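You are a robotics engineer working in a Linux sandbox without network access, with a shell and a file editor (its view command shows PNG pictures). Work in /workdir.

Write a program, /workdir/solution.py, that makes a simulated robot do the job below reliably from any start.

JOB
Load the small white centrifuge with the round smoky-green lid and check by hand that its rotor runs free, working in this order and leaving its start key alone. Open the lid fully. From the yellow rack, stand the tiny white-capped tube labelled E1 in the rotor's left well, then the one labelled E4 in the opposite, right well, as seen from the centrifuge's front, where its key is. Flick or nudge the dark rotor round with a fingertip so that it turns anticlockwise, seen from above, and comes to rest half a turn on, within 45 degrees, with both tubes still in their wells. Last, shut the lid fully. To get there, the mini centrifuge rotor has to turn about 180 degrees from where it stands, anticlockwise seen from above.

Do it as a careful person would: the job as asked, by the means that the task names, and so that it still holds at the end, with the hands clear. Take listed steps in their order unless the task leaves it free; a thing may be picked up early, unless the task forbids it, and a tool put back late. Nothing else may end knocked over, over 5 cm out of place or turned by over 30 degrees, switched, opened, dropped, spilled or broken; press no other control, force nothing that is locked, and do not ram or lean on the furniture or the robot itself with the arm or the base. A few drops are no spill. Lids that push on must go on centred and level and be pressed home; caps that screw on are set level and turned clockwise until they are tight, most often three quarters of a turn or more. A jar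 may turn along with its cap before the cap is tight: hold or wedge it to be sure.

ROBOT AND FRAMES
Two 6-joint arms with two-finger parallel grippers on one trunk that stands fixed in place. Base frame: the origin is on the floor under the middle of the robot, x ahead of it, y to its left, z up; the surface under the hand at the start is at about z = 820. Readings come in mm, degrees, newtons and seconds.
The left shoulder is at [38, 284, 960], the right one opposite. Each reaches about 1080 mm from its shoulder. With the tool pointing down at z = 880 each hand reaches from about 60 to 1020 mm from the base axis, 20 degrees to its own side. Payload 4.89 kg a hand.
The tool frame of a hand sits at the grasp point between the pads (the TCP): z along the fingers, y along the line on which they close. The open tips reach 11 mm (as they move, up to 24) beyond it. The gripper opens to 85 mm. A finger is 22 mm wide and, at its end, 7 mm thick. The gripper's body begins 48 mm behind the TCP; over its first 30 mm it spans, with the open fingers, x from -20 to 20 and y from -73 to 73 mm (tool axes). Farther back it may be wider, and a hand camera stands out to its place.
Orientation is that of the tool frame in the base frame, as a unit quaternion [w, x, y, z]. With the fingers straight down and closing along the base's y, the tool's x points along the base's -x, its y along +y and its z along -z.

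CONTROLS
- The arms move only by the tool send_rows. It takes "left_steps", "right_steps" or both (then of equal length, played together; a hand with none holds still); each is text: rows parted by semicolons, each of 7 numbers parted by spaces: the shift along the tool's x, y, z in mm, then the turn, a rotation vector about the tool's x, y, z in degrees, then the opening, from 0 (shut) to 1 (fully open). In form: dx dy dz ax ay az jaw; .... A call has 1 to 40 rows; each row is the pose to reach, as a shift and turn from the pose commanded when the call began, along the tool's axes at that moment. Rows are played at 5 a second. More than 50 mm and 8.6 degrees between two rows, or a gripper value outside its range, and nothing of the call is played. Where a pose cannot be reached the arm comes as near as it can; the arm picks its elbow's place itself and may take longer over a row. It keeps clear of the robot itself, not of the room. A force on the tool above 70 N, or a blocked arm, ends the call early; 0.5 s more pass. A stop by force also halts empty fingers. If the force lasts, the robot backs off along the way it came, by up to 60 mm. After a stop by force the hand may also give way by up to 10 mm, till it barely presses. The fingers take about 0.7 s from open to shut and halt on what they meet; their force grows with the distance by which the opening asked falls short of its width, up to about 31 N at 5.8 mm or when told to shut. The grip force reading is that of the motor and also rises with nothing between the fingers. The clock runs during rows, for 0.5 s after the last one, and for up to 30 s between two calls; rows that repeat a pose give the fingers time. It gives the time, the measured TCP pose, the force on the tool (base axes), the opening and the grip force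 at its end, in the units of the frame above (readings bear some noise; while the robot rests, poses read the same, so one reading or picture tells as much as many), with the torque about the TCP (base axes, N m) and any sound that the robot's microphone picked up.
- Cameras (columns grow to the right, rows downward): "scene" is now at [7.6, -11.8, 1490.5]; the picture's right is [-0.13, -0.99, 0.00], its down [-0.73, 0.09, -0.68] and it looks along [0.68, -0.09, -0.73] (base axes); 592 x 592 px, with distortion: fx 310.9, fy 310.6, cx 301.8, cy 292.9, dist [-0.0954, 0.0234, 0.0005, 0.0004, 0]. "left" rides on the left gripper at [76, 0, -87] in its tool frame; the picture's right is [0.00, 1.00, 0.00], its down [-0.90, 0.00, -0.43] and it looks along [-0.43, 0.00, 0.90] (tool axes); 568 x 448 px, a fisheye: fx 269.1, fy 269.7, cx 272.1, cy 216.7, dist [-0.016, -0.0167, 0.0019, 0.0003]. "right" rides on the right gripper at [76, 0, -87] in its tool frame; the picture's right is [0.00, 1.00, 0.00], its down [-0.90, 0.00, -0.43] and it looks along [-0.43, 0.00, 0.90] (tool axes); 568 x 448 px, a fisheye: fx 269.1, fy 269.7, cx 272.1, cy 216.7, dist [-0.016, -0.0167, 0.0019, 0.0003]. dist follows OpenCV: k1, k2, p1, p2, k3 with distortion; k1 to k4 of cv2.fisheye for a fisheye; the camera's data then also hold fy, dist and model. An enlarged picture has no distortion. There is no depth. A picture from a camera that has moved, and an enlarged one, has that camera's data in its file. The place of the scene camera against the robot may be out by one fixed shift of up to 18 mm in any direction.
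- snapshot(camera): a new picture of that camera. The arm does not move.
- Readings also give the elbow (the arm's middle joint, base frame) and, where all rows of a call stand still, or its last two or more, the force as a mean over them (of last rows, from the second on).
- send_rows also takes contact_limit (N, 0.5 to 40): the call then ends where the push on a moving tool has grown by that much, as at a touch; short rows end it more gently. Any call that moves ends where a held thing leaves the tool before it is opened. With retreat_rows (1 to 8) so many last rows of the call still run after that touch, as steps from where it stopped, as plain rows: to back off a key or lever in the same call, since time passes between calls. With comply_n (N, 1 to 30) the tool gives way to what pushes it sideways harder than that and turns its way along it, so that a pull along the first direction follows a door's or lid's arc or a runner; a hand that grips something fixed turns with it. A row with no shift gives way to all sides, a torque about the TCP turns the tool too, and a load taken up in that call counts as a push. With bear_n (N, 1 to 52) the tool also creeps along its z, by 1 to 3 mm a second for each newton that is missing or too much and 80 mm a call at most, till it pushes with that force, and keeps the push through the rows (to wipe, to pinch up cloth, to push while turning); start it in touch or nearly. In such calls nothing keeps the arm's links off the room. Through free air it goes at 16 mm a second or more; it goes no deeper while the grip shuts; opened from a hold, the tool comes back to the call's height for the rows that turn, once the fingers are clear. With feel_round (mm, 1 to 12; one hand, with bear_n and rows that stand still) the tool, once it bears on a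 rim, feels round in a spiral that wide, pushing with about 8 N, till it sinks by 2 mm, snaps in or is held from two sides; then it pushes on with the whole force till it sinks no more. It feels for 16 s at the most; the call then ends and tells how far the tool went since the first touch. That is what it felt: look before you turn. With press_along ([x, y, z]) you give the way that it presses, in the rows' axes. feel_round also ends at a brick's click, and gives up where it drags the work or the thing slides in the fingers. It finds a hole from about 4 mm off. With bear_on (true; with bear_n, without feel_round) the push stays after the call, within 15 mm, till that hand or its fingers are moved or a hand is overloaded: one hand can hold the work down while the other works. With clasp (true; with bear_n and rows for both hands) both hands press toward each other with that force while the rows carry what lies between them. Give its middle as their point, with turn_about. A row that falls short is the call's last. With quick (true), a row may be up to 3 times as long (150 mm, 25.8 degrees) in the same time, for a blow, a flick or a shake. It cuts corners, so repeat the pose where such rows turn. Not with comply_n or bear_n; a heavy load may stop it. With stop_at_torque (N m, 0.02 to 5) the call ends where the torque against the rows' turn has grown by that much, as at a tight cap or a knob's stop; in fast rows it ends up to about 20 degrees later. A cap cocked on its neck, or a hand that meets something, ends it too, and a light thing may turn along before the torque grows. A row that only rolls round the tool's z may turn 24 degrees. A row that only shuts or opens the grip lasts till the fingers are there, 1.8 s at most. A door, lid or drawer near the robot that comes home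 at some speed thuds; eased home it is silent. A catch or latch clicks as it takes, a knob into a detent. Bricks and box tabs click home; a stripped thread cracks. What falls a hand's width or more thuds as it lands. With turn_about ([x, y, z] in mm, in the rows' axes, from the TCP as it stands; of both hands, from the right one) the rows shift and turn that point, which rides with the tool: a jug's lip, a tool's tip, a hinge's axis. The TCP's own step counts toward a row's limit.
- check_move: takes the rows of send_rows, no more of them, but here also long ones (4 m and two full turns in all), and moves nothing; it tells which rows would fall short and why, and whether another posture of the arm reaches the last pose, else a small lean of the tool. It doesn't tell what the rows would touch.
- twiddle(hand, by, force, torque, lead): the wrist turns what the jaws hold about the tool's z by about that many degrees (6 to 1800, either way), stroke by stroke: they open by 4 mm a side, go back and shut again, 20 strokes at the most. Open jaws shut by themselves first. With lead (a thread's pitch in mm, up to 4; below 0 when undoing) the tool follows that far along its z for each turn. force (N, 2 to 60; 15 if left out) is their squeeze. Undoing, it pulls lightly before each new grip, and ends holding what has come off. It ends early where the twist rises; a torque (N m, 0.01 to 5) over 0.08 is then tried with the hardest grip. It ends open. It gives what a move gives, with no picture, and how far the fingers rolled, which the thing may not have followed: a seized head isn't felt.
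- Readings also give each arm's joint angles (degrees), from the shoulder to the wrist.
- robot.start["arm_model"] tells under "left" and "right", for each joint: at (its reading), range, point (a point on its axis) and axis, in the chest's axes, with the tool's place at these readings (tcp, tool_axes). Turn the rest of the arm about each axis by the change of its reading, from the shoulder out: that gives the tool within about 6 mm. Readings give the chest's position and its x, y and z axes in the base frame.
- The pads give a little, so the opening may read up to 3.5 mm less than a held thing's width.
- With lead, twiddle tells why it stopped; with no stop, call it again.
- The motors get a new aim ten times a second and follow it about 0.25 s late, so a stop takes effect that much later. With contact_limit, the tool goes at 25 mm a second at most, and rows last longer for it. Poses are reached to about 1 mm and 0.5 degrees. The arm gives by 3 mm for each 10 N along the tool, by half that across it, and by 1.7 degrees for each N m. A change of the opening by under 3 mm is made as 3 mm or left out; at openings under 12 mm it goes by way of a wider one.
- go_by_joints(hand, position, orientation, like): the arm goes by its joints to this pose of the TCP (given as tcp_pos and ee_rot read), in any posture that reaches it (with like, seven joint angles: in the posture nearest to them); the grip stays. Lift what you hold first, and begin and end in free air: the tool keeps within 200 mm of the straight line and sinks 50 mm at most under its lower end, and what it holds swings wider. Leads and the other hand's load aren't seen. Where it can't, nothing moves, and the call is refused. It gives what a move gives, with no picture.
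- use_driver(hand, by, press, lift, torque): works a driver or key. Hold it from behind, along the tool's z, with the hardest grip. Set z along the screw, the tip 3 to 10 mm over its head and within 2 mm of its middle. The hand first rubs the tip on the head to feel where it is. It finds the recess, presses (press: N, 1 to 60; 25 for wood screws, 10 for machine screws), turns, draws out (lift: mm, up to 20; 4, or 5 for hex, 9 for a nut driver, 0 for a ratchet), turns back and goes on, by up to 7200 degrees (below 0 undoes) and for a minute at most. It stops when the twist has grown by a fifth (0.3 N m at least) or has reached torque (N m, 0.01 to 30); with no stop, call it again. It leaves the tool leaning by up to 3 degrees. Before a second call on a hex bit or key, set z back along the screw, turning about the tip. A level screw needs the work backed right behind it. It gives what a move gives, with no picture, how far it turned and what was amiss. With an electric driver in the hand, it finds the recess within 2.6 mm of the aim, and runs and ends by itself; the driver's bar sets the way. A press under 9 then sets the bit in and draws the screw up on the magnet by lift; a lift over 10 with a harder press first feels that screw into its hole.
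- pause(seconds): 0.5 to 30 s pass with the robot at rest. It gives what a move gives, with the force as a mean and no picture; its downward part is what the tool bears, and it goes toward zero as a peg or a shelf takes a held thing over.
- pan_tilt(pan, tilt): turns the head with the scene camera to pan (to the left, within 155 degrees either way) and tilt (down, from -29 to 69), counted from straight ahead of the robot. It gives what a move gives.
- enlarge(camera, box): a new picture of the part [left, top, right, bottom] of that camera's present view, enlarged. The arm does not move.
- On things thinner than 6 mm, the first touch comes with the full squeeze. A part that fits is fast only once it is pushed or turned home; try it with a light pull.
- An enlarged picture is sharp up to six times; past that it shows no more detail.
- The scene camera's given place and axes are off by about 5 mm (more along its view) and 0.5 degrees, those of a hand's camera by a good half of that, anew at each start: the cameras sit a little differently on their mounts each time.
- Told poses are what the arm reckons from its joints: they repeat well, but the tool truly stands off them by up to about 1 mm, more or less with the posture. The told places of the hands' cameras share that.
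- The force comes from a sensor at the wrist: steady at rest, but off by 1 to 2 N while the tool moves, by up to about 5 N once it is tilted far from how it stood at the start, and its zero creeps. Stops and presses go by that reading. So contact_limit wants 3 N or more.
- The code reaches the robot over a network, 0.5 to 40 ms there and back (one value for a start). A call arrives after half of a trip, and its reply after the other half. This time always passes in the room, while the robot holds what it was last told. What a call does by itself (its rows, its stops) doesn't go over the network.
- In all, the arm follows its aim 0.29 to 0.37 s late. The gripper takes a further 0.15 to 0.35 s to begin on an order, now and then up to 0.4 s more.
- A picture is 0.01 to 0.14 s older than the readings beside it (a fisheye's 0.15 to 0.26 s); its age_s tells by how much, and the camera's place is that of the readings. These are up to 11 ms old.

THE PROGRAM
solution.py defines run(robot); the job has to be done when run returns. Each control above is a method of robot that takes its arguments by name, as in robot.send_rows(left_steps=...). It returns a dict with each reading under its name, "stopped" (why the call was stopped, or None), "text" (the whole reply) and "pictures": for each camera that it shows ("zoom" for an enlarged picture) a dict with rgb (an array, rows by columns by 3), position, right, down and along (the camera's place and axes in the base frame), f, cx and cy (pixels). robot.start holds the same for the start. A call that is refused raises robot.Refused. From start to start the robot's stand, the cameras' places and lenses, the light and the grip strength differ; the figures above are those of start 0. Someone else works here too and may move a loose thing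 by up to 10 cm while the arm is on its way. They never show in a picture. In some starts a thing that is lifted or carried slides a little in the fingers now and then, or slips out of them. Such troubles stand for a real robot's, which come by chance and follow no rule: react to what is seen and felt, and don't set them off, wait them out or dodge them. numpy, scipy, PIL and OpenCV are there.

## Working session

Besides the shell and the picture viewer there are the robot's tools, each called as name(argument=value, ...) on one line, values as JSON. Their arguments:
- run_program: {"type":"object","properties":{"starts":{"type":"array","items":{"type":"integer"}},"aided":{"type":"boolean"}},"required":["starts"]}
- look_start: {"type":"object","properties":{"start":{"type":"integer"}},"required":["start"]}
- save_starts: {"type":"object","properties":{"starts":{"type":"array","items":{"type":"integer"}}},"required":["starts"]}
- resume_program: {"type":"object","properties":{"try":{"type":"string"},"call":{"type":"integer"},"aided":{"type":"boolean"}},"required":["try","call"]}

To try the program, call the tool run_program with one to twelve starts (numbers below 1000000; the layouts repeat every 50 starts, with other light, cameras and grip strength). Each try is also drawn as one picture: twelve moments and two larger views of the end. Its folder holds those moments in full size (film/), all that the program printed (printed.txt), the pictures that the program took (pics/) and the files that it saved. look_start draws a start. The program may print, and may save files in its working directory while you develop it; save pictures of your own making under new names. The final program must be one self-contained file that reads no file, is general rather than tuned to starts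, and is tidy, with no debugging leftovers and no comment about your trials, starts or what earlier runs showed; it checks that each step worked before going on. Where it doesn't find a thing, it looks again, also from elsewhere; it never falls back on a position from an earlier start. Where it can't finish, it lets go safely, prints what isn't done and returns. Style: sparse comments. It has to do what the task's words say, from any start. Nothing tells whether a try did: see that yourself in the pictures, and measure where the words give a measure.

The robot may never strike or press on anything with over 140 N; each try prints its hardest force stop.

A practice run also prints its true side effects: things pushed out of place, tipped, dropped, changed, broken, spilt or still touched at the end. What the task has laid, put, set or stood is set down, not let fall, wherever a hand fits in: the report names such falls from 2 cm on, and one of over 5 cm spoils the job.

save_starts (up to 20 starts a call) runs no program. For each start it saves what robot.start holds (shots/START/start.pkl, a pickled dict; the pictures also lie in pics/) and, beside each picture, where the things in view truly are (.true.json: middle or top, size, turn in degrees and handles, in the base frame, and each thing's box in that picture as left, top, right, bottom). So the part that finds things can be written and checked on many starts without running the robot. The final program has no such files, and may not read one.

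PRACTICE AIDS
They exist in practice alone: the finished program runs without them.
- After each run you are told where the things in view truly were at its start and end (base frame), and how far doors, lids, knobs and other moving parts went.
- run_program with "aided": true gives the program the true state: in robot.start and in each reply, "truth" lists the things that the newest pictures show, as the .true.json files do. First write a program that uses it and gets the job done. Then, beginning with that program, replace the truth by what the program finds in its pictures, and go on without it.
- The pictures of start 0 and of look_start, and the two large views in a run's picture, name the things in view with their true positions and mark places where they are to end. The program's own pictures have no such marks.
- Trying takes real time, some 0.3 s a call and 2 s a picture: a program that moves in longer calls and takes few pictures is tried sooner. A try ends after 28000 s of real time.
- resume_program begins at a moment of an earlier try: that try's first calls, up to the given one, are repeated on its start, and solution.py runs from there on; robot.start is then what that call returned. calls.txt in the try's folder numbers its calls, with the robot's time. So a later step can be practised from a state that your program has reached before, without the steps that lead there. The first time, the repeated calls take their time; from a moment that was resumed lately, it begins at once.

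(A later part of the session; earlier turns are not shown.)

run_program(starts=[4,5,6,7,8,9], aided=true)

```text
start 4: the program ran to its end; ended at 240 s after 132 calls; force stops 0; side effects: none; picture: runs/015_start4/film.png
truly, at the start (base frame, mm): mini centrifuge lid middle [711.0, -50.0, 935.0], turned to -0.0 degrees (shut 0.0, open 100.0); micro tube middle [560.0, -9.0, 849.0], turned -84.0 degrees; micro tube middle [560.0, -71.0, 849.0], turned -104.0 degrees; sample tube middle [566.0, 142.0, 879.0], turned -100.0 degrees; sample tube middle [566.0, 171.0, 879.0], turned -92.0 degrees; sample tube middle [566.0, 200.0, 879.0], turned -75.0 degrees; sample tube middle [566.0, 229.0, 879.0], turned -74.0 degrees; sample tube middle [566.0, 258.0, 879.0], turned -115.0 degrees; sample tube middle [595.0, 229.0, 879.0], turned -102.0 degrees; sample tube middle [595.0, 258.0, 879.0], turned -101.0 degrees; tube rack middle [580.0, 200.0, 847.0], turned -90.0 degrees; block heater power switch middle [644.0, 136.0, 866.0], turned to -7.0 degrees (shut -7.0, open 7.0); block heater setpoint dial middle [641.0, 192.0, 862.0], turned to 0.0 degrees (shut 0.0, open 270.0); mini centrifuge start key middle [613.0, -15.0, 847.0], slid to -0.0 (shut 0.0, open 2.0)
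truly, at the end (base frame, mm): mini centrifuge lid middle [711.0, -50.0, 935.0], turned to -0.0 degrees (shut 0.0, open 100.0); micro tube middle [713.0, -84.0, 897.0], turned 94.0 degrees; mini centrifuge left well top [713.0, -84.0, 872.0], turned 87.0 degrees; micro tube middle [717.0, -17.0, 897.0], turned 73.0 degrees; mini centrifuge right well top [717.0, -16.0, 872.0], turned 87.0 degrees; mini centrifuge rotor middle [715.0, -50.0, 876.0], turned to 176.6 degrees (shut 0.0, open 360.0); sample tube middle [566.0, 258.0, 879.0], turned -115.0 degrees; sample tube middle [566.0, 229.0, 879.0], turned -74.0 degrees; sample tube middle [595.0, 258.0, 879.0], turned -101.0 degrees; sample tube middle [566.0, 200.0, 879.0], turned -75.0 degrees; sample tube middle [595.0, 229.0, 879.0], turned -102.0 degrees; sample tube middle [566.0, 171.0, 879.0], turned -92.0 degrees; sample tube middle [566.0, 142.0, 879.0], turned -100.0 degrees; lab spoon middle [545.0, -382.0, 822.0], turned -90.0 degrees; tube rack middle [580.0, 200.0, 847.0], turned -90.0 degrees; beaker middle [590.0, 460.0, 857.0], turned -90.0 degrees
truly, parts that move: mini centrifuge lid turns from 0 (shut) to 100 (open) degrees: -0 at the start, -0 to 100 on the way, -0 at the end; block heater power switch turns from -7 (shut) to 7 (open) degrees: -7 at the start, -7 to -7 on the way, -7 at the end; block heater setpoint dial turns from 0 (shut) to 270 (open) degrees: 0 at the start, 0 to 0 on the way, 0 at the end; mini centrifuge start key slides from 0 (shut) to 2 (open) mm: -0 at the start, -0 to -0 on the way, -0 at the end; lab timer add key slides from 0 (shut) to 2 (open) mm: -0 at the start, -0 to -0 on the way, -0 at the end; mini centrifuge rotor turns from 0 (shut) to 360 (open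) degrees: 0 at the start, 0 to 176.6 on the way, 176.6 at the end; middle island cupboard left drawer slides from 0 (shut) to 390 (open) mm: 0 at the start, 0 to 0 on the way, 0 at the end
Done: both tubes are loaded, the rotor ran free for half a turn and the lid is shut.

start 5: the program ran to its end; ended at 236 s after 132 calls; force stops 0; side effects: none; picture: runs/015_start5/film.png
truly, at the start (base frame, mm): mini centrifuge lid middle [711.0, 0.0, 935.0], turned to -0.0 degrees (shut 0.0, open 100.0); micro tube middle [560.0, 41.0, 849.0], turned -84.0 degrees; micro tube middle [560.0, -21.0, 849.0], turned -104.0 degrees; sample tube middle [566.0, 221.0, 879.0], turned -92.0 degrees; sample tube middle [566.0, 192.0, 879.0], turned -100.0 degrees; sample tube middle [566.0, 250.0, 879.0], turned -75.0 degrees; sample tube middle [566.0, 279.0, 879.0], turned -74.0 degrees; sample tube middle [566.0, 308.0, 879.0], turned -115.0 degrees; sample tube middle [595.0, 279.0, 879.0], turned -102.0 degrees; sample tube middle [595.0, 308.0, 879.0], turned -101.0 degrees
truly, at the end (base frame, mm): mini centrifuge lid middle [711.0, 0.0, 935.0], turned to -0.0 degrees (shut 0.0, open 100.0); micro tube middle [714.0, -34.0, 897.0], turned 107.0 degrees; mini centrifuge left well top [714.0, -34.0, 872.0], turned 88.0 degrees; micro tube middle [716.0, 33.0, 897.0], turned 74.0 degrees; mini centrifuge right well top [716.0, 34.0, 872.0], turned 88.0 degrees; mini centrifuge rotor middle [715.0, 0.0, 876.0], turned to 178.2 degrees (shut 0.0, open 360.0); sample tube middle [566.0, 308.0, 879.0], turned -115.0 degrees; sample tube middle [566.0, 279.0, 879.0], turned -74.0 degrees; sample tube middle [566.0, 250.0, 879.0], turned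 -75.0 degrees; sample tube middle [595.0, 308.0, 879.0], turned -101.0 degrees; sample tube middle [595.0, 279.0, 879.0], turned -102.0 degrees; sample tube middle [566.0, 221.0, 879.0], turned -92.0 degrees; sample tube middle [566.0, 192.0, 879.0], turned -100.0 degrees; tube rack middle [580.0, 250.0, 847.0], turned -90.0 degrees; lab spoon middle [545.0, -332.0, 822.0], turned -90.0 degrees; block heater setpoint dial middle [641.0, 242.0, 862.0], turned to 0.0 degrees (shut 0.0, open 270.0)
truly, parts that move: mini centrifuge lid turns from 0 (shut) to 100 (open) degrees: -0 at the start, -0 to 100 on the way, -0 at the end; block heater setpoint dial turns from 0 (shut) to 270 (open) degrees: 0 at the start, 0 to 0 on the way, 0 at the end; block heater power switch turns from -7 (shut) to 7 (open) degrees: -7 at the start, -7 to -7 on the way, -7 at the end; lab timer add key slides from 0 (shut) to 2 (open) mm: -0 at the start, -0 to -0 on the way, -0 at the end; lab timer start key slides from 0 (shut) to 2 (open) mm: -0 at the start, -0 to -0 on the way, -0 at the end; mini centrifuge start key slides from 0 (shut) to 2 (open) mm: -0 at the start, -0 to -0 on the way, -0 at the end; mini centrifuge rotor turns from 0 (shut) to 360 (open) degrees: 0 at the start, -0.1 to 178.2 on the way, 178.2 at the end; middle island cupboard left drawer slides from 0 (shut) to 390 (open) mm: 0 at the start, 0 to 0 on the way, 0 at the end
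Done: both tubes are loaded, the rotor ran free for half a turn and the lid is shut.

start 6: the program ran to its end; ended at 246 s after 131 calls; force stops 0; side effects: none; picture: runs/015_start6/film.png
truly, at the start (base frame, mm): mini centrifuge lid middle [761.0, 50.0, 935.0], turned to -0.0 degrees (shut 0.0, open 100.0); micro tube middle [610.0, 91.0, 849.0], turned -84.0 degrees; micro tube middle [610.0, 29.0, 849.0], turned -104.0 degrees; lab spoon middle [595.0, -282.0, 822.0], turned -90.0 degrees; beaker middle [700.0, -300.0, 857.0], turned -90.0 degrees; reagent bottle middle [937.0, -176.0, 1190.0], turned -95.0 degrees; reagent bottle middle [940.0, -256.0, 1190.0], turned -70.0 degrees; test weight middle [730.0, -100.0, 843.0], turned 180.0 degrees; reagent bottle middle [942.0, -94.0, 1190.0], turned -78.0 degrees; lab timer add key middle [648.0, -394.0, 843.0], slid to -0.0 (shut 0.0, open 2.0); sample tube middle [616.0, 242.0, 879.0], turned -100.0 degrees; sample tube middle [616.0, 271.0, 879.0], turned -92.0 degrees; lab timer start key middle [643.0, -417.0, 843.0], slid to -0.0 (shut 0.0, open 2.0); sample tube middle [616.0, 300.0, 879.0], turned -75.0 degrees; reagent bottle middle [940.0, -12.0, 1190.0], turned -71.0 degrees; sample tube middle [616.0, 329.0, 879.0], turned -74.0 degrees
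truly, at the end (base frame, mm): mini centrifuge lid middle [761.0, 50.0, 935.0], turned to -0.0 degrees (shut 0.0, open 100.0); micro tube middle [765.0, 16.0, 897.0], turned 96.0 degrees; mini centrifuge left well top [765.0, 16.0, 872.0], turned 89.0 degrees; micro tube middle [765.0, 84.0, 897.0], turned 75.0 degrees; mini centrifuge right well top [766.0, 84.0, 872.0], turned 89.0 degrees; mini centrifuge rotor middle [765.0, 50.0, 876.0], turned to 179.3 degrees (shut 0.0, open 360.0); sample tube middle [616.0, 329.0, 879.0], turned -74.0 degrees; sample tube middle [616.0, 358.0, 879.0], turned -115.0 degrees; sample tube middle [616.0, 300.0, 879.0], turned -75.0 degrees; sample tube middle [616.0, 271.0, 879.0], turned -92.0 degrees; sample tube middle [616.0, 242.0, 879.0], turned -100.0 degrees; sample tube middle [645.0, 329.0, 879.0], turned -102.0 degrees; sample tube middle [645.0, 358.0, 879.0], turned -101.0 degrees; tube rack middle [630.0, 300.0, 847.0], turned -90.0 degrees; lab spoon middle [595.0, -282.0, 822.0], turned -90.0 degrees; lab timer add key middle [648.0, -394.0, 843.0], slid to -0.0 (shut 0.0, open 2.0)
truly, parts that move: mini centrifuge lid turns from 0 (shut) to 100 (open) degrees: -0 at the start, -0 to 100 on the way, -0 at the end; lab timer add key slides from 0 (shut) to 2 (open) mm: -0 at the start, -0 to -0 on the way, -0 at the end; lab timer start key slides from 0 (shut) to 2 (open) mm: -0 at the start, -0 to -0 on the way, -0 at the end; lab timer clear key slides from 0 (shut) to 2 (open) mm: -0 at the start, -0 to -0 on the way, -0 at the end; block heater setpoint dial turns from 0 (shut) to 270 (open) degrees: 0 at the start, 0 to 0 on the way, 0 at the end; mini centrifuge start key slides from 0 (shut) to 2 (open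) mm: -0 at the start, -0 to -0 on the way, -0 at the end; block heater power switch turns from -7 (shut) to 7 (open) degrees: -7 at the start, -7 to -7 on the way, -7 at the end; mini centrifuge rotor turns from 0 (shut) to 360 (open) degrees: 0 at the start, -0.1 to 179.3 on the way, 179.3 at the end
Done: both tubes are loaded, the rotor ran free for half a turn and the lid is shut.

start 7: the program ran to its end; ended at 249 s after 134 calls; force stops 0; side effects: none; picture: runs/015_start7/film.png
truly, at the start (base frame, mm): mini centrifuge lid middle [661.0, 0.0, 935.0], turned to -0.0 degrees (shut 0.0, open 100.0); micro tube middle [510.0, 41.0, 849.0], turned -84.0 degrees; micro tube middle [510.0, -21.0, 849.0], turned -104.0 degrees; reagent bottle middle [837.0, -226.0, 1190.0], turned -95.0 degrees; reagent bottle middle [842.0, -144.0, 1190.0], turned -78.0 degrees; reagent bottle middle [840.0, -306.0, 1190.0], turned -70.0 degrees; reagent bottle middle [840.0, -62.0, 1190.0], turned -71.0 degrees; sample tube middle [516.0, 192.0, 879.0], turned -100.0 degrees; sample tube middle [516.0, 221.0, 879.0], turned -92.0 degrees; reagent bottle middle [837.0, -381.0, 1190.0], turned -73.0 degrees; sample tube middle [516.0, 250.0, 879.0], turned -75.0 degrees; test weight middle [630.0, -150.0, 843.0], turned 180.0 degrees; wash bottle cap middle [820.0, -130.0, 998.0], turned -90.0 degrees; sample tube middle [516.0, 279.0, 879.0], turned -74.0 degrees; beaker middle [600.0, -350.0, 857.0], turned -90.0 degrees; sample tube middle [545.0, 279.0, 879.0], turned -102.0 degrees
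truly, at the end (base frame, mm): mini centrifuge lid middle [661.0, 0.0, 935.0], turned to -0.0 degrees (shut 0.0, open 100.0); micro tube middle [664.0, -34.0, 897.0], turned 94.0 degrees; mini centrifuge left well top [664.0, -34.0, 872.0], turned 87.0 degrees; micro tube middle [667.0, 34.0, 897.0], turned 73.0 degrees; mini centrifuge right well top [667.0, 34.0, 872.0], turned 87.0 degrees; mini centrifuge rotor middle [665.0, 0.0, 876.0], turned to 177.3 degrees (shut 0.0, open 360.0); sample tube middle [516.0, 308.0, 879.0], turned -115.0 degrees; sample tube middle [516.0, 279.0, 879.0], turned -74.0 degrees; sample tube middle [545.0, 308.0, 879.0], turned -101.0 degrees; sample tube middle [516.0, 250.0, 879.0], turned -75.0 degrees; sample tube middle [545.0, 279.0, 879.0], turned -102.0 degrees; sample tube middle [516.0, 221.0, 879.0], turned -92.0 degrees; sample tube middle [516.0, 192.0, 879.0], turned -100.0 degrees; tube rack middle [530.0, 250.0, 847.0], turned -90.0 degrees; lab spoon middle [495.0, -332.0, 822.0], turned -90.0 degrees; block heater setpoint dial middle [591.0, 242.0, 862.0], turned to 0.0 degrees (shut 0.0, open 270.0)
truly, parts that move: mini centrifuge lid turns from 0 (shut) to 100 (open) degrees: -0 at the start, -0 to 100 on the way, -0 at the end; block heater setpoint dial turns from 0 (shut) to 270 (open) degrees: 0 at the start, 0 to 0 on the way, 0 at the end; lab timer add key slides from 0 (shut) to 2 (open) mm: -0 at the start, -0 to -0 on the way, -0 at the end; lab timer start key slides from 0 (shut) to 2 (open) mm: -0 at the start, -0 to -0 on the way, -0 at the end; block heater power switch turns from -7 (shut) to 7 (open) degrees: -7 at the start, -7 to -7 on the way, -7 at the end; mini centrifuge start key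 slides from 0 (shut) to 2 (open) mm: -0 at the start, -0 to -0 on the way, -0 at the end; mini centrifuge rotor turns from 0 (shut) to 360 (open) degrees: 0 at the start, -0.1 to 177.3 on the way, 177.3 at the end; middle island cupboard left drawer slides from 0 (shut) to 390 (open) mm: 0 at the start, 0 to 0 on the way, 0 at the end
Done: both tubes are loaded, the rotor ran free for half a turn and the lid is shut.

start 8: the program ran to its end; ended at 241 s after 130 calls; force stops 0; side effects: none; picture: runs/015_start8/film.png
truly, at the start (base frame, mm): mini centrifuge lid middle [761.0, 0.0, 935.0], turned to -0.0 degrees (shut 0.0, open 100.0); micro tube middle [610.0, 41.0, 849.0], turned -84.0 degrees; micro tube middle [610.0, -21.0, 849.0], turned -104.0 degrees; sample tube middle [616.0, 221.0, 879.0], turned -92.0 degrees; sample tube middle [616.0, 250.0, 879.0], turned -75.0 degrees; sample tube middle [616.0, 192.0, 879.0], turned -100.0 degrees; sample tube middle [616.0, 279.0, 879.0], turned -74.0 degrees; sample tube middle [616.0, 308.0, 879.0], turned -115.0 degrees; sample tube middle [645.0, 279.0, 879.0], turned -102.0 degrees; sample tube middle [645.0, 308.0, 879.0], turned -101.0 degrees
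truly, at the end (base frame, mm): mini centrifuge lid middle [761.0, 0.0, 935.0], turned to -0.0 degrees (shut 0.0, open 100.0); micro tube middle [765.0, -33.0, 897.0], turned 96.0 degrees; mini centrifuge left well top [764.0, -34.0, 872.0], turned 89.0 degrees; micro tube middle [767.0, 34.0, 897.0], turned 76.0 degrees; mini centrifuge right well top [766.0, 34.0, 872.0], turned 89.0 degrees; mini centrifuge rotor middle [765.0, 0.0, 876.0], turned to 178.5 degrees (shut 0.0, open 360.0); sample tube middle [616.0, 308.0, 879.0], turned -115.0 degrees; sample tube middle [616.0, 279.0, 879.0], turned -74.0 degrees; sample tube middle [616.0, 250.0, 879.0], turned -75.0 degrees; sample tube middle [616.0, 221.0, 879.0], turned -92.0 degrees; sample tube middle [645.0, 308.0, 879.0], turned -101.0 degrees; sample tube middle [645.0, 279.0, 879.0], turned -102.0 degrees; sample tube middle [616.0, 192.0, 879.0], turned -100.0 degrees; lab spoon middle [595.0, -332.0, 822.0], turned -90.0 degrees; tube rack middle [630.0, 250.0, 847.0], turned -90.0 degrees; block heater setpoint dial middle [691.0, 242.0, 862.0], turned to 0.0 degrees (shut 0.0, open 270.0)
truly, parts that move: mini centrifuge lid turns from 0 (shut) to 100 (open) degrees: -0 at the start, -0 to 100 on the way, -0 at the end; block heater setpoint dial turns from 0 (shut) to 270 (open) degrees: 0 at the start, 0 to 0 on the way, 0 at the end; block heater power switch turns from -7 (shut) to 7 (open) degrees: -7 at the start, -7 to -7 on the way, -7 at the end; lab timer clear key slides from 0 (shut) to 2 (open) mm: -0 at the start, -0 to -0 on the way, -0 at the end; mini centrifuge start key slides from 0 (shut) to 2 (open) mm: -0 at the start, -0 to -0 on the way, -0 at the end; mini centrifuge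 rotor turns from 0 (shut) to 360 (open) degrees: 0 at the start, -0.3 to 178.5 on the way, 178.5 at the end; middle island cupboard left drawer slides from 0 (shut) to 390 (open) mm: 0 at the start, 0 to 0 on the way, 0 at the end
Done: both tubes are loaded, the rotor ran free for half a turn and the lid is shut.

start 9: the program ran to its end; ended at 265 s after 145 calls; force stops 0; side effects: none; picture: runs/015_start9/film.png
truly, at the start (base frame, mm): mini centrifuge lid middle [711.0, 50.0, 935.0], turned to -0.0 degrees (shut 0.0, open 100.0); micro tube middle [560.0, 91.0, 849.0], turned -84.0 degrees; micro tube middle [560.0, 29.0, 849.0], turned -104.0 degrees; reagent bottle middle [887.0, -176.0, 1190.0], turned -95.0 degrees; reagent bottle middle [892.0, -94.0, 1190.0], turned -78.0 degrees; lab spoon middle [545.0, -282.0, 822.0], turned -90.0 degrees; test weight middle [680.0, -100.0, 843.0], turned 180.0 degrees
truly, at the end (base frame, mm): mini centrifuge lid middle [711.0, 50.0, 935.0], turned to -0.0 degrees (shut 0.0, open 100.0); micro tube middle [714.0, 16.0, 897.0], turned 95.0 degrees; mini centrifuge left well top [714.0, 16.0, 872.0], turned 89.0 degrees; micro tube middle [716.0, 84.0, 897.0], turned 75.0 degrees; mini centrifuge right well top [716.0, 84.0, 872.0], turned 89.0 degrees; mini centrifuge rotor middle [715.0, 50.0, 876.0], turned to 178.7 degrees (shut 0.0, open 360.0); sample tube middle [566.0, 329.0, 879.0], turned -74.0 degrees; sample tube middle [566.0, 358.0, 879.0], turned -115.0 degrees; sample tube middle [566.0, 300.0, 879.0], turned -75.0 degrees; sample tube middle [566.0, 271.0, 879.0], turned -92.0 degrees; sample tube middle [566.0, 242.0, 879.0], turned -100.0 degrees;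 sample tube middle [595.0, 329.0, 879.0], turned -102.0 degrees; sample tube middle [595.0, 358.0, 879.0], turned -101.0 degrees; tube rack middle [580.0, 300.0, 847.0], turned -90.0 degrees; lab spoon middle [545.0, -282.0, 822.0], turned -90.0 degrees; lab timer add key middle [598.0, -394.0, 843.0], slid to -0.0 (shut 0.0, open 2.0)
truly, parts that move: mini centrifuge lid turns from 0 (shut) to 100 (open) degrees: -0 at the start, -0 to 100 on the way, -0 at the end; block heater setpoint dial turns from 0 (shut) to 270 (open) degrees: 0 at the start, 0 to 0 on the way, 0 at the end; block heater power switch turns from -7 (shut) to 7 (open) degrees: -7 at the start, -7 to -7 on the way, -7 at the end; lab timer add key slides from 0 (shut) to 2 (open) mm: -0 at the start, -0 to -0 on the way, -0 at the end; lab timer start key slides from 0 (shut) to 2 (open) mm: -0 at the start, -0 to -0 on the way, -0 at the end; lab timer clear key slides from 0 (shut) to 2 (open) mm: -0 at the start, -0 to -0 on the way, -0 at the end; mini centrifuge start key slides from 0 (shut) to 2 (open) mm: -0 at the start, -0 to -0 on the way, -0 at the end; mini centrifuge rotor turns from 0 (shut) to 360 (open) degrees: 0 at the start, -0.1 to 178.7 on the way, 178.7 at the end
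Done: both tubes are loaded, the rotor ran free for half a turn and the lid is shut.
```

```bash
cd /workdir; wc -l dev/main.py dev/dbg.py; cat dev/summ.py; python dev/summ.py runs/015_start*
```

```text
  652 dev/main.py
   47 dev/dbg.py
  699 total
import sys,re,os,numpy as np
for d in sys.argv[1:]:
    L=open(d+'/log.txt').read().split('\n');out=[]
    sc={}
    for l in L:
        m=re.match(r'\s+(fit_\w+) (.*) (\S+)$',l)
        if m: sc.setdefault(m[1],[]).append(float(m[3]))
    caps=np.array(sc.get('fit_cap',[0,1]));
    lid=[re.match(r'\s+fit_lid (\S+)',l)[1][:5] for l in L if 'fit_lid' in l]
    ins=[re.search(r'err \[(.*?)\]',l)[1].split()[2] for l in L if ' insert ' in l and 'SHORT' in l]
    odd=[l[:170] for l in L if ('SHORT' in l and not re.search(r' (insert|hold_down 1\d|open_lid 19) ',l)) or ('heard' in l and 'shut_lid' not in l) or 'thud' in l]
    big=[]
    for l in L:
        m=re.match(r'#(\d+) (\w) (\w+) .* f \[(.*?)\]',l)
        if m:
            f=np.array(m[4].split(),float)
            if np.linalg.norm(f)>5.5 and m[3] not in('hold_down','shut_lid'): big.append('#%s %s %s'%(m[1],m[3],f))
    sh=[np.array(re.search(r' f \[(.*?)\]',l)[1].split(),float)[2] for l in L if ' shut_lid ' in l and ' f [' in l]
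    racks=[m[1] for l in L for m in [re.search(r"'micro tube rack': (\(.*?\))",l)] if m]
    mach=[m[1] for l in L for m in [re.search(r"'mini centrifuge': (\(.*?\))",l)] if m]
    uniq=lambda a:[x for k,x in enumerate(a) if k==0 or a[k-1]!=x]
    print(os.path.basename(d),open(d+'/printed.txt').read().strip()[:70][:4 if 'Done' in open(d+'/printed.txt').read()[:5] else 200],{k[4:]:round(min(v),2) for k,v in sc.items() if k!='fit_cap'},'cap %.2f/%.2f'%(caps[caps<.5].max(initial=0),caps[caps>=.5].min(initial=1)),'lid',lid,'ins',ins,'shut',(max(sh),min(sh)) if sh else '', 'labels',[l.split()[-1] for l in L if 'read_label' in l])
    if len(uniq(racks))>1 or len(uniq(mach))>1: print('    moves',uniq(racks)[1:],uniq(mach))
    for o in odd+big: print('    ',o)
015_start4 Done {'machine': 0.76, 'lid': 0.33, 'rotor': 0.77, 'rack': 0.76, 'foot': 0.96} cap 0.33/0.70 lid ['38.02', '100.6', '43.47', '-1.02'] ins ['2.7', '2.8'] shut (np.float64(10.4), np.float64(-2.6)) labels ['E4', 'E1', 'E4']
015_start5 Done {'machine': 0.78, 'lid': 0.35, 'rotor': 0.74, 'rack': 0.77, 'foot': 0.93} cap 0.31/0.69 lid ['38.25', '100.1', '44.22', '-1.02'] ins ['2.8', '2.8'] shut (np.float64(11.4), np.float64(0.1)) labels ['E4', 'E1', 'E4']
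     #19 unlatch [-1.5 -5.   2.3]
015_start6 Done {'machine': 0.7, 'lid': 0.34, 'rotor': 0.74, 'rack': 0.7, 'foot': 0.93} cap 0.37/0.64 lid ['38.7', '100.9', '43.85', '-1.02'] ins ['3.1', '2.8'] shut (np.float64(9.6), np.float64(-0.5)) labels ['E4', 'E1', 'E4']
     #20 unlatch [ 1.  -5.7 -1.3]
015_start7 Done {'machine': 0.63, 'lid': 0.32, 'rotor': 0.77, 'rack': 0.77, 'foot': 0.96} cap 0.33/0.69 lid ['37.2', '100.6', '44.22', '-1.17'] ins ['2.9', '3.'] shut (np.float64(17.7), np.float64(-0.3)) labels ['E4', 'E1', 'E4']
015_start8 Done {'machine': 0.78, 'lid': 0.33, 'rotor': 0.77, 'rack': 0.76, 'foot': 0.95} cap 0.33/0.71 lid ['38.5', '101.1', '43.7', '-1.17'] ins ['2.9', '3.2'] shut (np.float64(2.4), np.float64(-2.8)) labels ['E4', 'E1', 'E4']
015_start9 Done {'machine': 0.76, 'lid': 0.41, 'rotor': 0.77, 'rack': 0.74, 'foot': 0.95} cap 0.37/0.63 lid ['37.65', '101.0', '44.0', '-1.02'] ins ['3.1', '3.'] shut (np.float64(9.3), np.float64(-0.2)) labels ['E4', 'E1', 'None', 'None', 'None', 'E4']
     #19 unlatch [ 2.  -7.2  0.4]
     #20 unlatch [ 0.2 -7.  -0.4]
```

```bash
cd /workdir; sed -n 1,420p dev/main.py
```

```text
"""Loads the mini centrifuge with tubes E1 and E4, nudges its rotor half a turn and shuts the lid.

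The left hand does the work; the right one holds the light machine down while the lid's catch is pulled open.
Lengths are in mm and angles in degrees. A thing's pose is (x, y, z, yaw) of its middle on the bench; the
machine's x runs from its front to its hinge.
"""
import cv2
import numpy as np
from scipy.ndimage import map_coordinates
from scipy.spatial.transform import Rotation

X, Y, Z = np.eye(3)
BENCH = 820.0
HINGE = np.array([78.0, 0.0, 112.0])
LID_RADIUS = 71.4
LEDGE = np.array([-85.0, -36.0, 45.0])
HANDLE_GRIP = np.array([-47.0, 0.0, 142.0])
HANDLE_WIDTH = 52.6
TUBE_FOOT = 4.0
CAP_IN_RACK = 53.7
CAP_IN_WELL = 101.7
FINGERTIP = 24.0
CARRY = BENCH + 192
PARK = {'left': (430.0, 330.0, 1200.0), 'right': (430.0, -330.0, 1200.0)}


class Trouble(Exception):
    pass


def turn(axis, degrees):
    return Rotation.from_rotvec(np.multiply.outer(np.radians(degrees), axis)).as_matrix()


def pointing(heading=0.0, lean=0.0):
    """Tool axes with the fingers down, then leaning forward toward the heading."""
    return turn(Z, heading) @ turn(Y, -lean) @ np.diag([-1.0, 1.0, -1.0])


def placed(poses):
    """Gives the map from a thing's own points to the base frame, for one pose or many."""
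    poses = np.asarray(poses, float)
    spin = np.swapaxes(turn(Z, poses[..., 3]), -1, -2)
    origin = poses[:, None, :3] if poses.ndim > 1 else poses[:3]
    return lambda points: points @ spin + origin


def on_lid(machine, angle, points):
    return placed(machine)((points - HINGE) @ np.swapaxes(turn(Y, angle), -1, -2) + HINGE)


def apart(a, b):
    return np.linalg.norm(np.subtract(a[:2], b[:2]))


def spread(half, step):
    return np.arange(-half, half + step / 2, step)


def grid(centre, *offsets):
    return np.add(centre, np.stack(np.meshgrid(*offsets, indexing='ij'), -1).reshape(-1, len(offsets)))


# Seeing: known outlines are laid over a picture and shifted until they lie on its edges.

def project(camera, points):
    axes = np.array([camera['right'], camera['down'], camera['along']])
    x, y, z = np.moveaxis((points - camera['position']) @ axes.T, -1, 0)
    if camera.get('model') == 'fisheye':
        r = np.hypot(x, y) + 1e-9
        angle = np.arctan2(r, z)
        gain = angle * np.polyval([*camera['dist'][3::-1], 1], angle ** 2) / r
    else:
        gain = 1 / np.maximum(z, 1)
        if camera.get('model'):
            gain = gain * np.polyval([*camera['dist'][1::-1], 1], (x * x + y * y) * gain ** 2)
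    return camera['f'] * gain * x + camera['cx'], camera.get('fy', camera['f']) * gain * y + camera['cy']


class View:
    def __init__(self, picture, offset=0.0):
        self.origin = np.array(picture['position']) + offset
        self.camera = dict(picture, position=self.origin)
        rgb = cv2.GaussianBlur(picture['rgb'].astype(np.float32), (0, 0), 1.0)
        r, g, b = np.moveaxis(np.log(rgb + 8), -1, 0)
        lit = g >= np.median(g)
        red, blue = (c - g - np.median((c - g)[lit]) for c in (r, b))
        self.layers = {'light': g, 'white': b,
                       'teal': np.maximum(-red - 1.5 * np.abs(blue), 0),
                       'yellow': np.maximum(-blue - 2 * np.abs(red - 0.15), 0)}

    def sample(self, layer, points):
        u, v = project(self.camera, points)
        return map_coordinates(self.layers[layer], [v, u], order=1, cval=np.nan)

    def score(self, outline, place, gap):
        """How well (-1 to 1) the outline's inner side stands out from its outer side, a gap away from it."""
        votes = []
        for points, normals, layer, contrast in outline:
            inner, outer = (self.sample(layer, place(points + side * gap * normals)) for side in (-1, 1))
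            votes.append(np.nan_to_num(np.tanh((inner - outer) / contrast)))
        return np.concatenate(votes, -1).mean(-1)

    def best(self, outline, poses, gap, placing=placed):
        parts = np.array_split(poses, len(poses) // 2000 + 1)
        scores = np.concatenate([self.score(outline, placing(part), gap) for part in parts])
        return poses[scores.argmax()], scores.max()

    def refine(self, outline, pose, gaps, rates, placing=placed):
        moves = grid(0, *[[0, -rate, rate] if rate else [0] for rate in rates])
        for gap in gaps:
            for step in (gap / 2, gap / 5):
                for _ in range(12):
                    before = pose
                    pose, score = self.best(outline, pose + step * moves, gap, placing)
                    if np.array_equal(pose, before):
                        break
        return pose, score


def circle(centre, radius, count, layer, contrast, middle=0.0, half=180.0):
    normals = turn(Z, middle + half * np.linspace(-1, 1, 2 * count + 1)[1::2]) @ X
    return np.add(centre, radius * normals), normals, layer, contrast


def lines(ends, count, layer, contrast):
    """Straight edges, each with its inner side on the left."""
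    points = np.concatenate([np.linspace(a, b, count) for a, b in ends])
    normals = np.repeat([np.cross(np.subtract(b, a), Z) for a, b in ends], count, 0)
    return points, normals / np.linalg.norm(normals, axis=1)[:, None], layer, contrast


def box(centre, half_x, half_y, count, layer, contrast):
    corners = np.add(centre, np.array([[1, -1, 0], [1, 1, 0], [-1, 1, 0], [-1, -1, 0]]) * [half_x, half_y, 0])
    sides = zip(corners, np.roll(corners, -1, 0))
    return lines([(0.9 * a + 0.1 * b, 0.1 * a + 0.9 * b) for a, b in sides], count, layer, contrast)


LID = [circle([0, 0, 113.5], LID_RADIUS, 72, 'teal', 0.1)]
BODY = [lines([([-100, 65, 38], [-100, -65, 38])], 36, 'light', 0.6),
        lines([([-90, -75, 38], [-30, -75, 38]), ([-30, 75, 38], [-90, 75, 38])], 12, 'light', 0.6),
        box([77.5, 0, 114], 3, 22, 4, 'light', 0.6)]
WELLS = turn(Z, [90, 270, 0, 180]) @ X * 34 + 74 * Z  # left, right, back, front
HUB = [circle([0, 0, 81.5], 8, 28, 'light', 0.8)]
HOLES = grid(0, [-10.25, 10.25], [-30.75, -10.25, 10.25, 30.75], [22])
RACK_RIM = [box([0, 0, 20], 21, 45, 14, 'yellow', 0.6)]
RACK = [box(hole, 6.25, 6.25, 4, 'light', -0.4) for hole in HOLES]
CAP = [circle([0, 0, 0], 6.5, 48, 'white', 0.5)]
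LETTER = [[(50, 5), (7, 5), (7, 55), (50, 55)], [(7, 29), (47, 29)]]
LABELS = {'E1': LETTER + [[(68, 15), (88, 5), (88, 55)], [(67, 55), (105, 55)]],
          'E4': LETTER + [[(96, 55), (96, 5), (92, 5), (64, 43), (109, 43)]]}


def fit_machine(view, near):
    pose, _ = view.best(LID, grid(near, spread(80, 4), spread(80, 4), [0], [0]), 5)
    pose, _ = view.best(BODY, grid([*pose[:2], BENCH, 0], [0], [0], [0], spread(180, 2)), 5)
    return view.refine(LID + BODY, pose, (5, 2.5, 1.2), (1, 1, 1.5, 0.7))


def fit_rotor(view, near, filled=0):
    outline = HUB + [circle(well, 6, 28, 'light', -0.5) for well in WELLS[filled:]]
    swing = spread(90 if filled == 2 else 45, 3)
    pose, _ = view.best(outline, grid(near, spread(12, 2), spread(12, 2), [0], swing), 1.5)
    return view.refine(outline, pose, (1.5, 0.8, 0.4), (1, 1, 0 if filled else 3, 1.7))


def fit_rack(view, near):
    pose, _ = view.best(RACK_RIM, grid([*near[:2], BENCH, 0], spread(60, 4), spread(60, 4), [0], spread(90, 7.5)), 5)
    pose, _ = view.best(RACK, grid(pose, spread(8, 2), spread(8, 2), [0], spread(6, 3)), 2.5)
    return view.refine(RACK, pose, (2, 1, 0.5), (1, 1, 0, 1.5))


def fit_cap(view, near):
    pose, _ = view.best(CAP, grid([*near, 0], spread(5, 1), spread(5, 1), [0], [0]), 1.2)
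    pose, score = view.refine(CAP, pose, (1.0, 0.5), (1, 1, 0, 0))
    return pose[:3], score


def bearing(view, point):
    return np.degrees(np.arctan2(*(view.origin - point)[1::-1]))


def fit_foot(view, near):
    """Finds the lower rim of the held tube, taking it to be as high as near."""
    rim = [circle([0, 0, 0], 5.2, 40, 'light', 0.3, bearing(view, near), 85)]
    pose, _ = view.best(rim, grid([*near, 0], spread(12, 0.4), spread(2, 0.4), [0], [0]), 0.6)
    pose, score = view.refine(rim, pose, (0.4,), (1, 1, 0, 0))
    return pose[:3], score


def fit_lid(view, machine):
    def hinged(angles):
        return lambda points: on_lid(machine, angles[:, 0], points)
    angle, _ = view.best(LID, grid(50, spread(54, 2)), 5, hinged)
    angle, score = view.refine(LID, angle, (3, 1.5), (0.5,), hinged)
    return angle[0], score


def read_label(view, cap):
    """Unrolls the label under a cap; gives the text that it shows, or None."""
    ring = turn(Z, bearing(view, cap) + spread(85, 1)) @ X * 5.3
    points = cap + ring + np.multiply.outer(np.arange(-10, -25, -0.1), Z)[:, None]
    strip = np.nan_to_num(np.exp(view.sample('light', points))).astype(np.float32)
    likeness = []
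    for text, strokes in LABELS.items():
        pattern = np.ones((76, 120), np.float32)
        cv2.polylines(pattern, [np.int32(np.add(stroke, (4, 8))) for stroke in strokes], False, 0, 10)
        pattern = cv2.GaussianBlur(pattern, (0, 0), 2.5)
        likeness.append((cv2.matchTemplate(strip, pattern, cv2.TM_CCOEFF_NORMED).max(), text))
    (other, _), (top, text) = sorted(likeness)[-2:]
    return text if top > 0.7 and top > other + 0.1 else None


def bench_points(step):
    return grid([680, 0, BENCH], spread(330, step), spread(540, step), [0])


def yellow_spots(view):
    """Middles of the yellow things on the bench that are about as large as the rack."""
    points = bench_points(3) + 15 * Z
    mask = np.nan_to_num(view.sample('yellow', points)).reshape(len(spread(330, 3)), -1) > 0.4
    mask = cv2.morphologyEx(mask.astype(np.uint8), cv2.MORPH_CLOSE, np.ones((7, 7), np.uint8))
    count, parts = cv2.connectedComponents(mask)
    spots = [points[parts.ravel() == k] for k in range(1, count)]
    return [spot.mean(0) for spot in spots if 1500 < 9 * len(spot) < 12000]


class Arm:
    def __init__(self, robot, hand):
        self.robot, self.hand = robot, hand
        self.note(robot.start)
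        self.aim_pos, self.aim_rot = self.pos, self.rot
        self.jaw = min(1.0, self.opening / 85)
        self.lens = robot.start['pictures'][hand]
        self.mount = {key: self.rot.T @ self.lens[key] for key in ('right', 'down', 'along')}
        self.eye = self.rot.T @ (self.lens['position'] - self.pos)
        self.eye_error = np.zeros(3)

    def note(self, reply):
        w, x, y, z = reply[self.hand + '_ee_rot']
        self.rot = Rotation.from_quat([x, y, z, w]).as_matrix()
        self.pos = np.array(reply[self.hand + '_tcp_pos'], float)
        self.force = np.array(reply[self.hand + '_ft_force'], float)
        self.opening = reply[self.hand + '_opening']
        self.clicked = 'click' in reply['text']

    def play(self, poses, loaded=False, **limits):
        """Plays poses (position, axes) as rows; tells whether the last was reached. A loaded hand may lag."""
        rows = []
        for pos, rot in poses:
            shift = self.aim_rot.T @ (pos - self.aim_pos)
            twist = Rotation.from_matrix(self.aim_rot.T @ rot).as_rotvec(degrees=True)
            rows.append(' '.join('%.3f' % value for value in (*shift, *twist, self.jaw)))
        reply = self.robot.send_rows(**{self.hand + '_steps': '; '.join(rows)}, **limits)
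        self.note(reply)
        pos, rot = poses[-1]
        miss = Rotation.from_matrix(rot.T @ self.rot).as_rotvec()
        reached = not reply['stopped'] and (loaded or np.linalg.norm(self.pos - pos) < 4 and np.linalg.norm(miss) < 0.03)
        # Rows count from the commanded pose, which is not told: keep its estimate close to the readings.
        trust = 1.0 if not reached else 0.0 if loaded else 0.5
        self.aim_pos = pos + trust * (self.pos - pos)
        self.aim_rot = rot @ Rotation.from_rotvec(trust * miss).as_matrix()
        return reached

    def reach(self, pos, rot=None, jaw=None, step=30.0, hold=1, **limits):
        start, base = self.aim_pos, self.aim_rot
        twist = Rotation.from_matrix(base.T @ (base if rot is None else rot)).as_rotvec()
        count = int(np.ceil(max(1, np.linalg.norm(pos - start) / step, np.degrees(np.linalg.norm(twist)) / 7)))
        poses = [(start + k * (pos - start), base @ Rotation.from_rotvec(k * twist).as_matrix())
                 for k in np.minimum(np.arange(1, count + hold + 1) / count, 1)]
        self.jaw = self.jaw if jaw is None else jaw
        return all(self.play(poses[k:k + 40], **limits) for k in range(0, len(poses), 40))

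    def go(self, pos, rot=None, **options):
        if not self.reach(pos, rot, **options):
            raise Trouble('the %s hand did not get to %s' % (self.hand, np.round(pos).tolist()))

    def grip(self, jaw):
        self.reach(self.aim_pos, jaw=jaw, hold=4, loaded=True)

    def look(self, point=None, radius=0.0):
        """A picture from the hand; with a point, enlarged to show that radius around it."""
        if point is None:
            picture = self.robot.snapshot(camera=self.hand)['pictures'][self.hand]
        else:
            camera = dict(self.lens, position=self.pos + self.rot @ (self.eye + self.eye_error))
            camera.update({key: self.rot @ axis for key, axis in self.mount.items()})
            size = np.array(self.lens['rgb'].shape[1::-1])
            half = min(camera['f'] * np.arctan(radius / np.linalg.norm(point - camera['position'])), 0.45 * size[1])
            centre = np.clip(project(camera, point), half, size - half - 1)
            frame = [int(edge) for edge in (*(centre - half), *(centre + half))]
            picture = self.robot.enlarge(camera=self.hand, box=frame)['pictures']['zoom']
        return View(picture, self.rot @ self.eye_error)

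    def park(self):
        self.go(np.array(PARK[self.hand]), pointing())


class Job:
    def __init__(self, robot):
        self.robot = robot
        self.hand, self.helper = Arm(robot, 'left'), Arm(robot, 'right')
        self.machine = self.rotor = self.rack = self.start_yaw = self.picked_at = None
        self.filled = 0

    def at(self, *point):
        return placed(self.machine)(np.array(point, float))

    def facing(self, heading=0.0, lean=0.0):
        return pointing(self.machine[3] + heading, lean)

    def scene_views(self):
        for pan, tilt in ((0, 42), (25, 45), (-25, 45), (0, 58)):
            self.robot.pan_tilt(pan=pan, tilt=tilt)
            yield View(self.robot.snapshot(camera='scene')['pictures']['scene'])

    def survey(self, fit, near, stand, height, radius):
        """Views a thing with the wrist turned three ways, which also shows how the camera is off its mount."""
        poses, rots = [], []
        for heading in (60, -60, 0):
            self.hand.go(stand, pointing(heading), jaw=1)
            pose, score = fit(self.hand.look(near[:3] + height * Z, radius), near)
            if score < 0.5:
                return None
            poses.append(pose)
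            rots.append(self.hand.rot)
        poses = np.array(poses)
        system = np.vstack([np.c_[np.eye(2), -rot[:2, :2]] for rot in rots])
        found = np.linalg.lstsq(system, poses[:, :2].ravel(), rcond=None)[0]
        if np.abs(system @ found - poses[:, :2].ravel()).max() > 1.5:
            return None
        self.hand.eye_error += [*found[2:], poses[:, 2].mean() - BENCH]
        return np.array([*found[:2], BENCH, np.median(poses[:, 3])])

    def find_machine(self):
        self.hand.park()
        self.helper.park()
        for view in self.scene_views():
            points = bench_points(6)
            near, score = view.best(LID, np.c_[points, np.zeros(len(points))], 9)
            if score > 0.35:
                self.machine = self.survey(fit_machine, near, near[:3] + [-30, 0, 212], 87, 130)
                if self.machine is not None:
                    return
                self.hand.park()
        raise Trouble('the centrifuge is not to be seen')

    def machine_stayed(self):
        pose, score = fit_machine(self.hand.look(self.at(-10, 0, 87), 130), self.machine)
        return score > 0.45 and apart(pose, self.machine) < 3 and abs(pose[3] - self.machine[3]) < 3

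    def lid_angle(self):
        angle, score = fit_lid(self.hand.look(), self.machine)
        if score < 0.15:
            raise Trouble('the lid is not to be seen')
        return angle

    def hold_down(self, depth):
        """Presses the right fingertips on the ledge before the bowl."""
        rot = self.facing(68, 50)
        spot = self.at(*LEDGE) - FINGERTIP * rot[:, 2] + 8 * Z
        self.helper.go(spot + [-60, -90, 130], pointing(30, 20), jaw=0)
        if not (self.machine_stayed() and self.helper.reach(spot + [0, -5, 22], rot, contact_limit=5)):
            return False
        if not self.machine_stayed():
            return False
        self.helper.reach(spot - 8 * Z, rot, step=3, contact_limit=4)
        if abs(self.helper.pos[2] - spot[2]) > 5:
            return False
        return self.helper.reach(self.helper.aim_pos - depth * Z, step=2, hold=2, loaded=True)

    def handle(self, angle):
        return on_lid(self.machine, angle, HANDLE_GRIP), self.facing(0, 48 - angle)

    def unlatch(self):
        """Pulls the lid out of its catch and raises it until a finger fits under it."""
        pos, rot = self.handle(0)
        self.hand.go(pos - 55 * rot[:, 2], rot, jaw=1)
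        if self.hand.reach(pos, rot, step=15, contact_limit=6):
            rest = self.hand.force
            self.hand.grip(0)
            if abs(self.hand.opening - HANDLE_WIDTH) < 4:
                pulled = self.hand.play([self.handle(a) for a in np.linspace(1, 15, 20)], True, contact_limit=40)
                if pulled and np.linalg.norm(self.hand.force - rest) < 11:
                    self.hand.play([self.handle(a) for a in np.linspace(18, 40, 8)], True)
                elif self.hand.opening > HANDLE_WIDTH - 4:
                    self.hand.reach(pos, rot, step=2, loaded=True)
        self.hand.grip(1)
        self.hand.reach(self.hand.aim_pos - 38 * self.hand.rot[:, 2])

    def under_lid(self, angle, back=0.0):
        rot = self.facing(0, 75)
        tip = on_lid(self.machine, angle, HINGE - 135 * X) - (3 + back) * turn(Z, self.machine[3]) @ X
        return tip - FINGERTIP * rot[:, 2], rot

    def lift_helper(self):
        self.helper.reach(self.helper.aim_pos + [0, -8, 40])
        self.helper.go(self.helper.aim_pos + [-60, -90, 100], pointing(30, 20))
        self.helper.park()

    def open_lid(self):
        for depth in (12, 16, 16, 16):
            self.find_machine()
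            held = self.hold_down(depth)
            if held:
                self.unlatch()
            self.lift_helper()
            if held:
                self.hand.go(self.at(-100, 0, 262), self.facing(0, 30))
                self.hand.go(*self.under_lid(26, 45), jaw=0)
                angle = self.lid_angle()
                if angle > 20:
                    break
                self.hand.go(self.at(-130, 0, 262), self.facing(0, 30))
        else:
            raise Trouble('the lid does not come out of its catch')
        for _ in range(3):
            start = min(angle - 14, 84)
            self.hand.go(*self.under_lid(start, 45))
            self.hand.play([self.under_lid(start, back) for back in (30, 15)]
```

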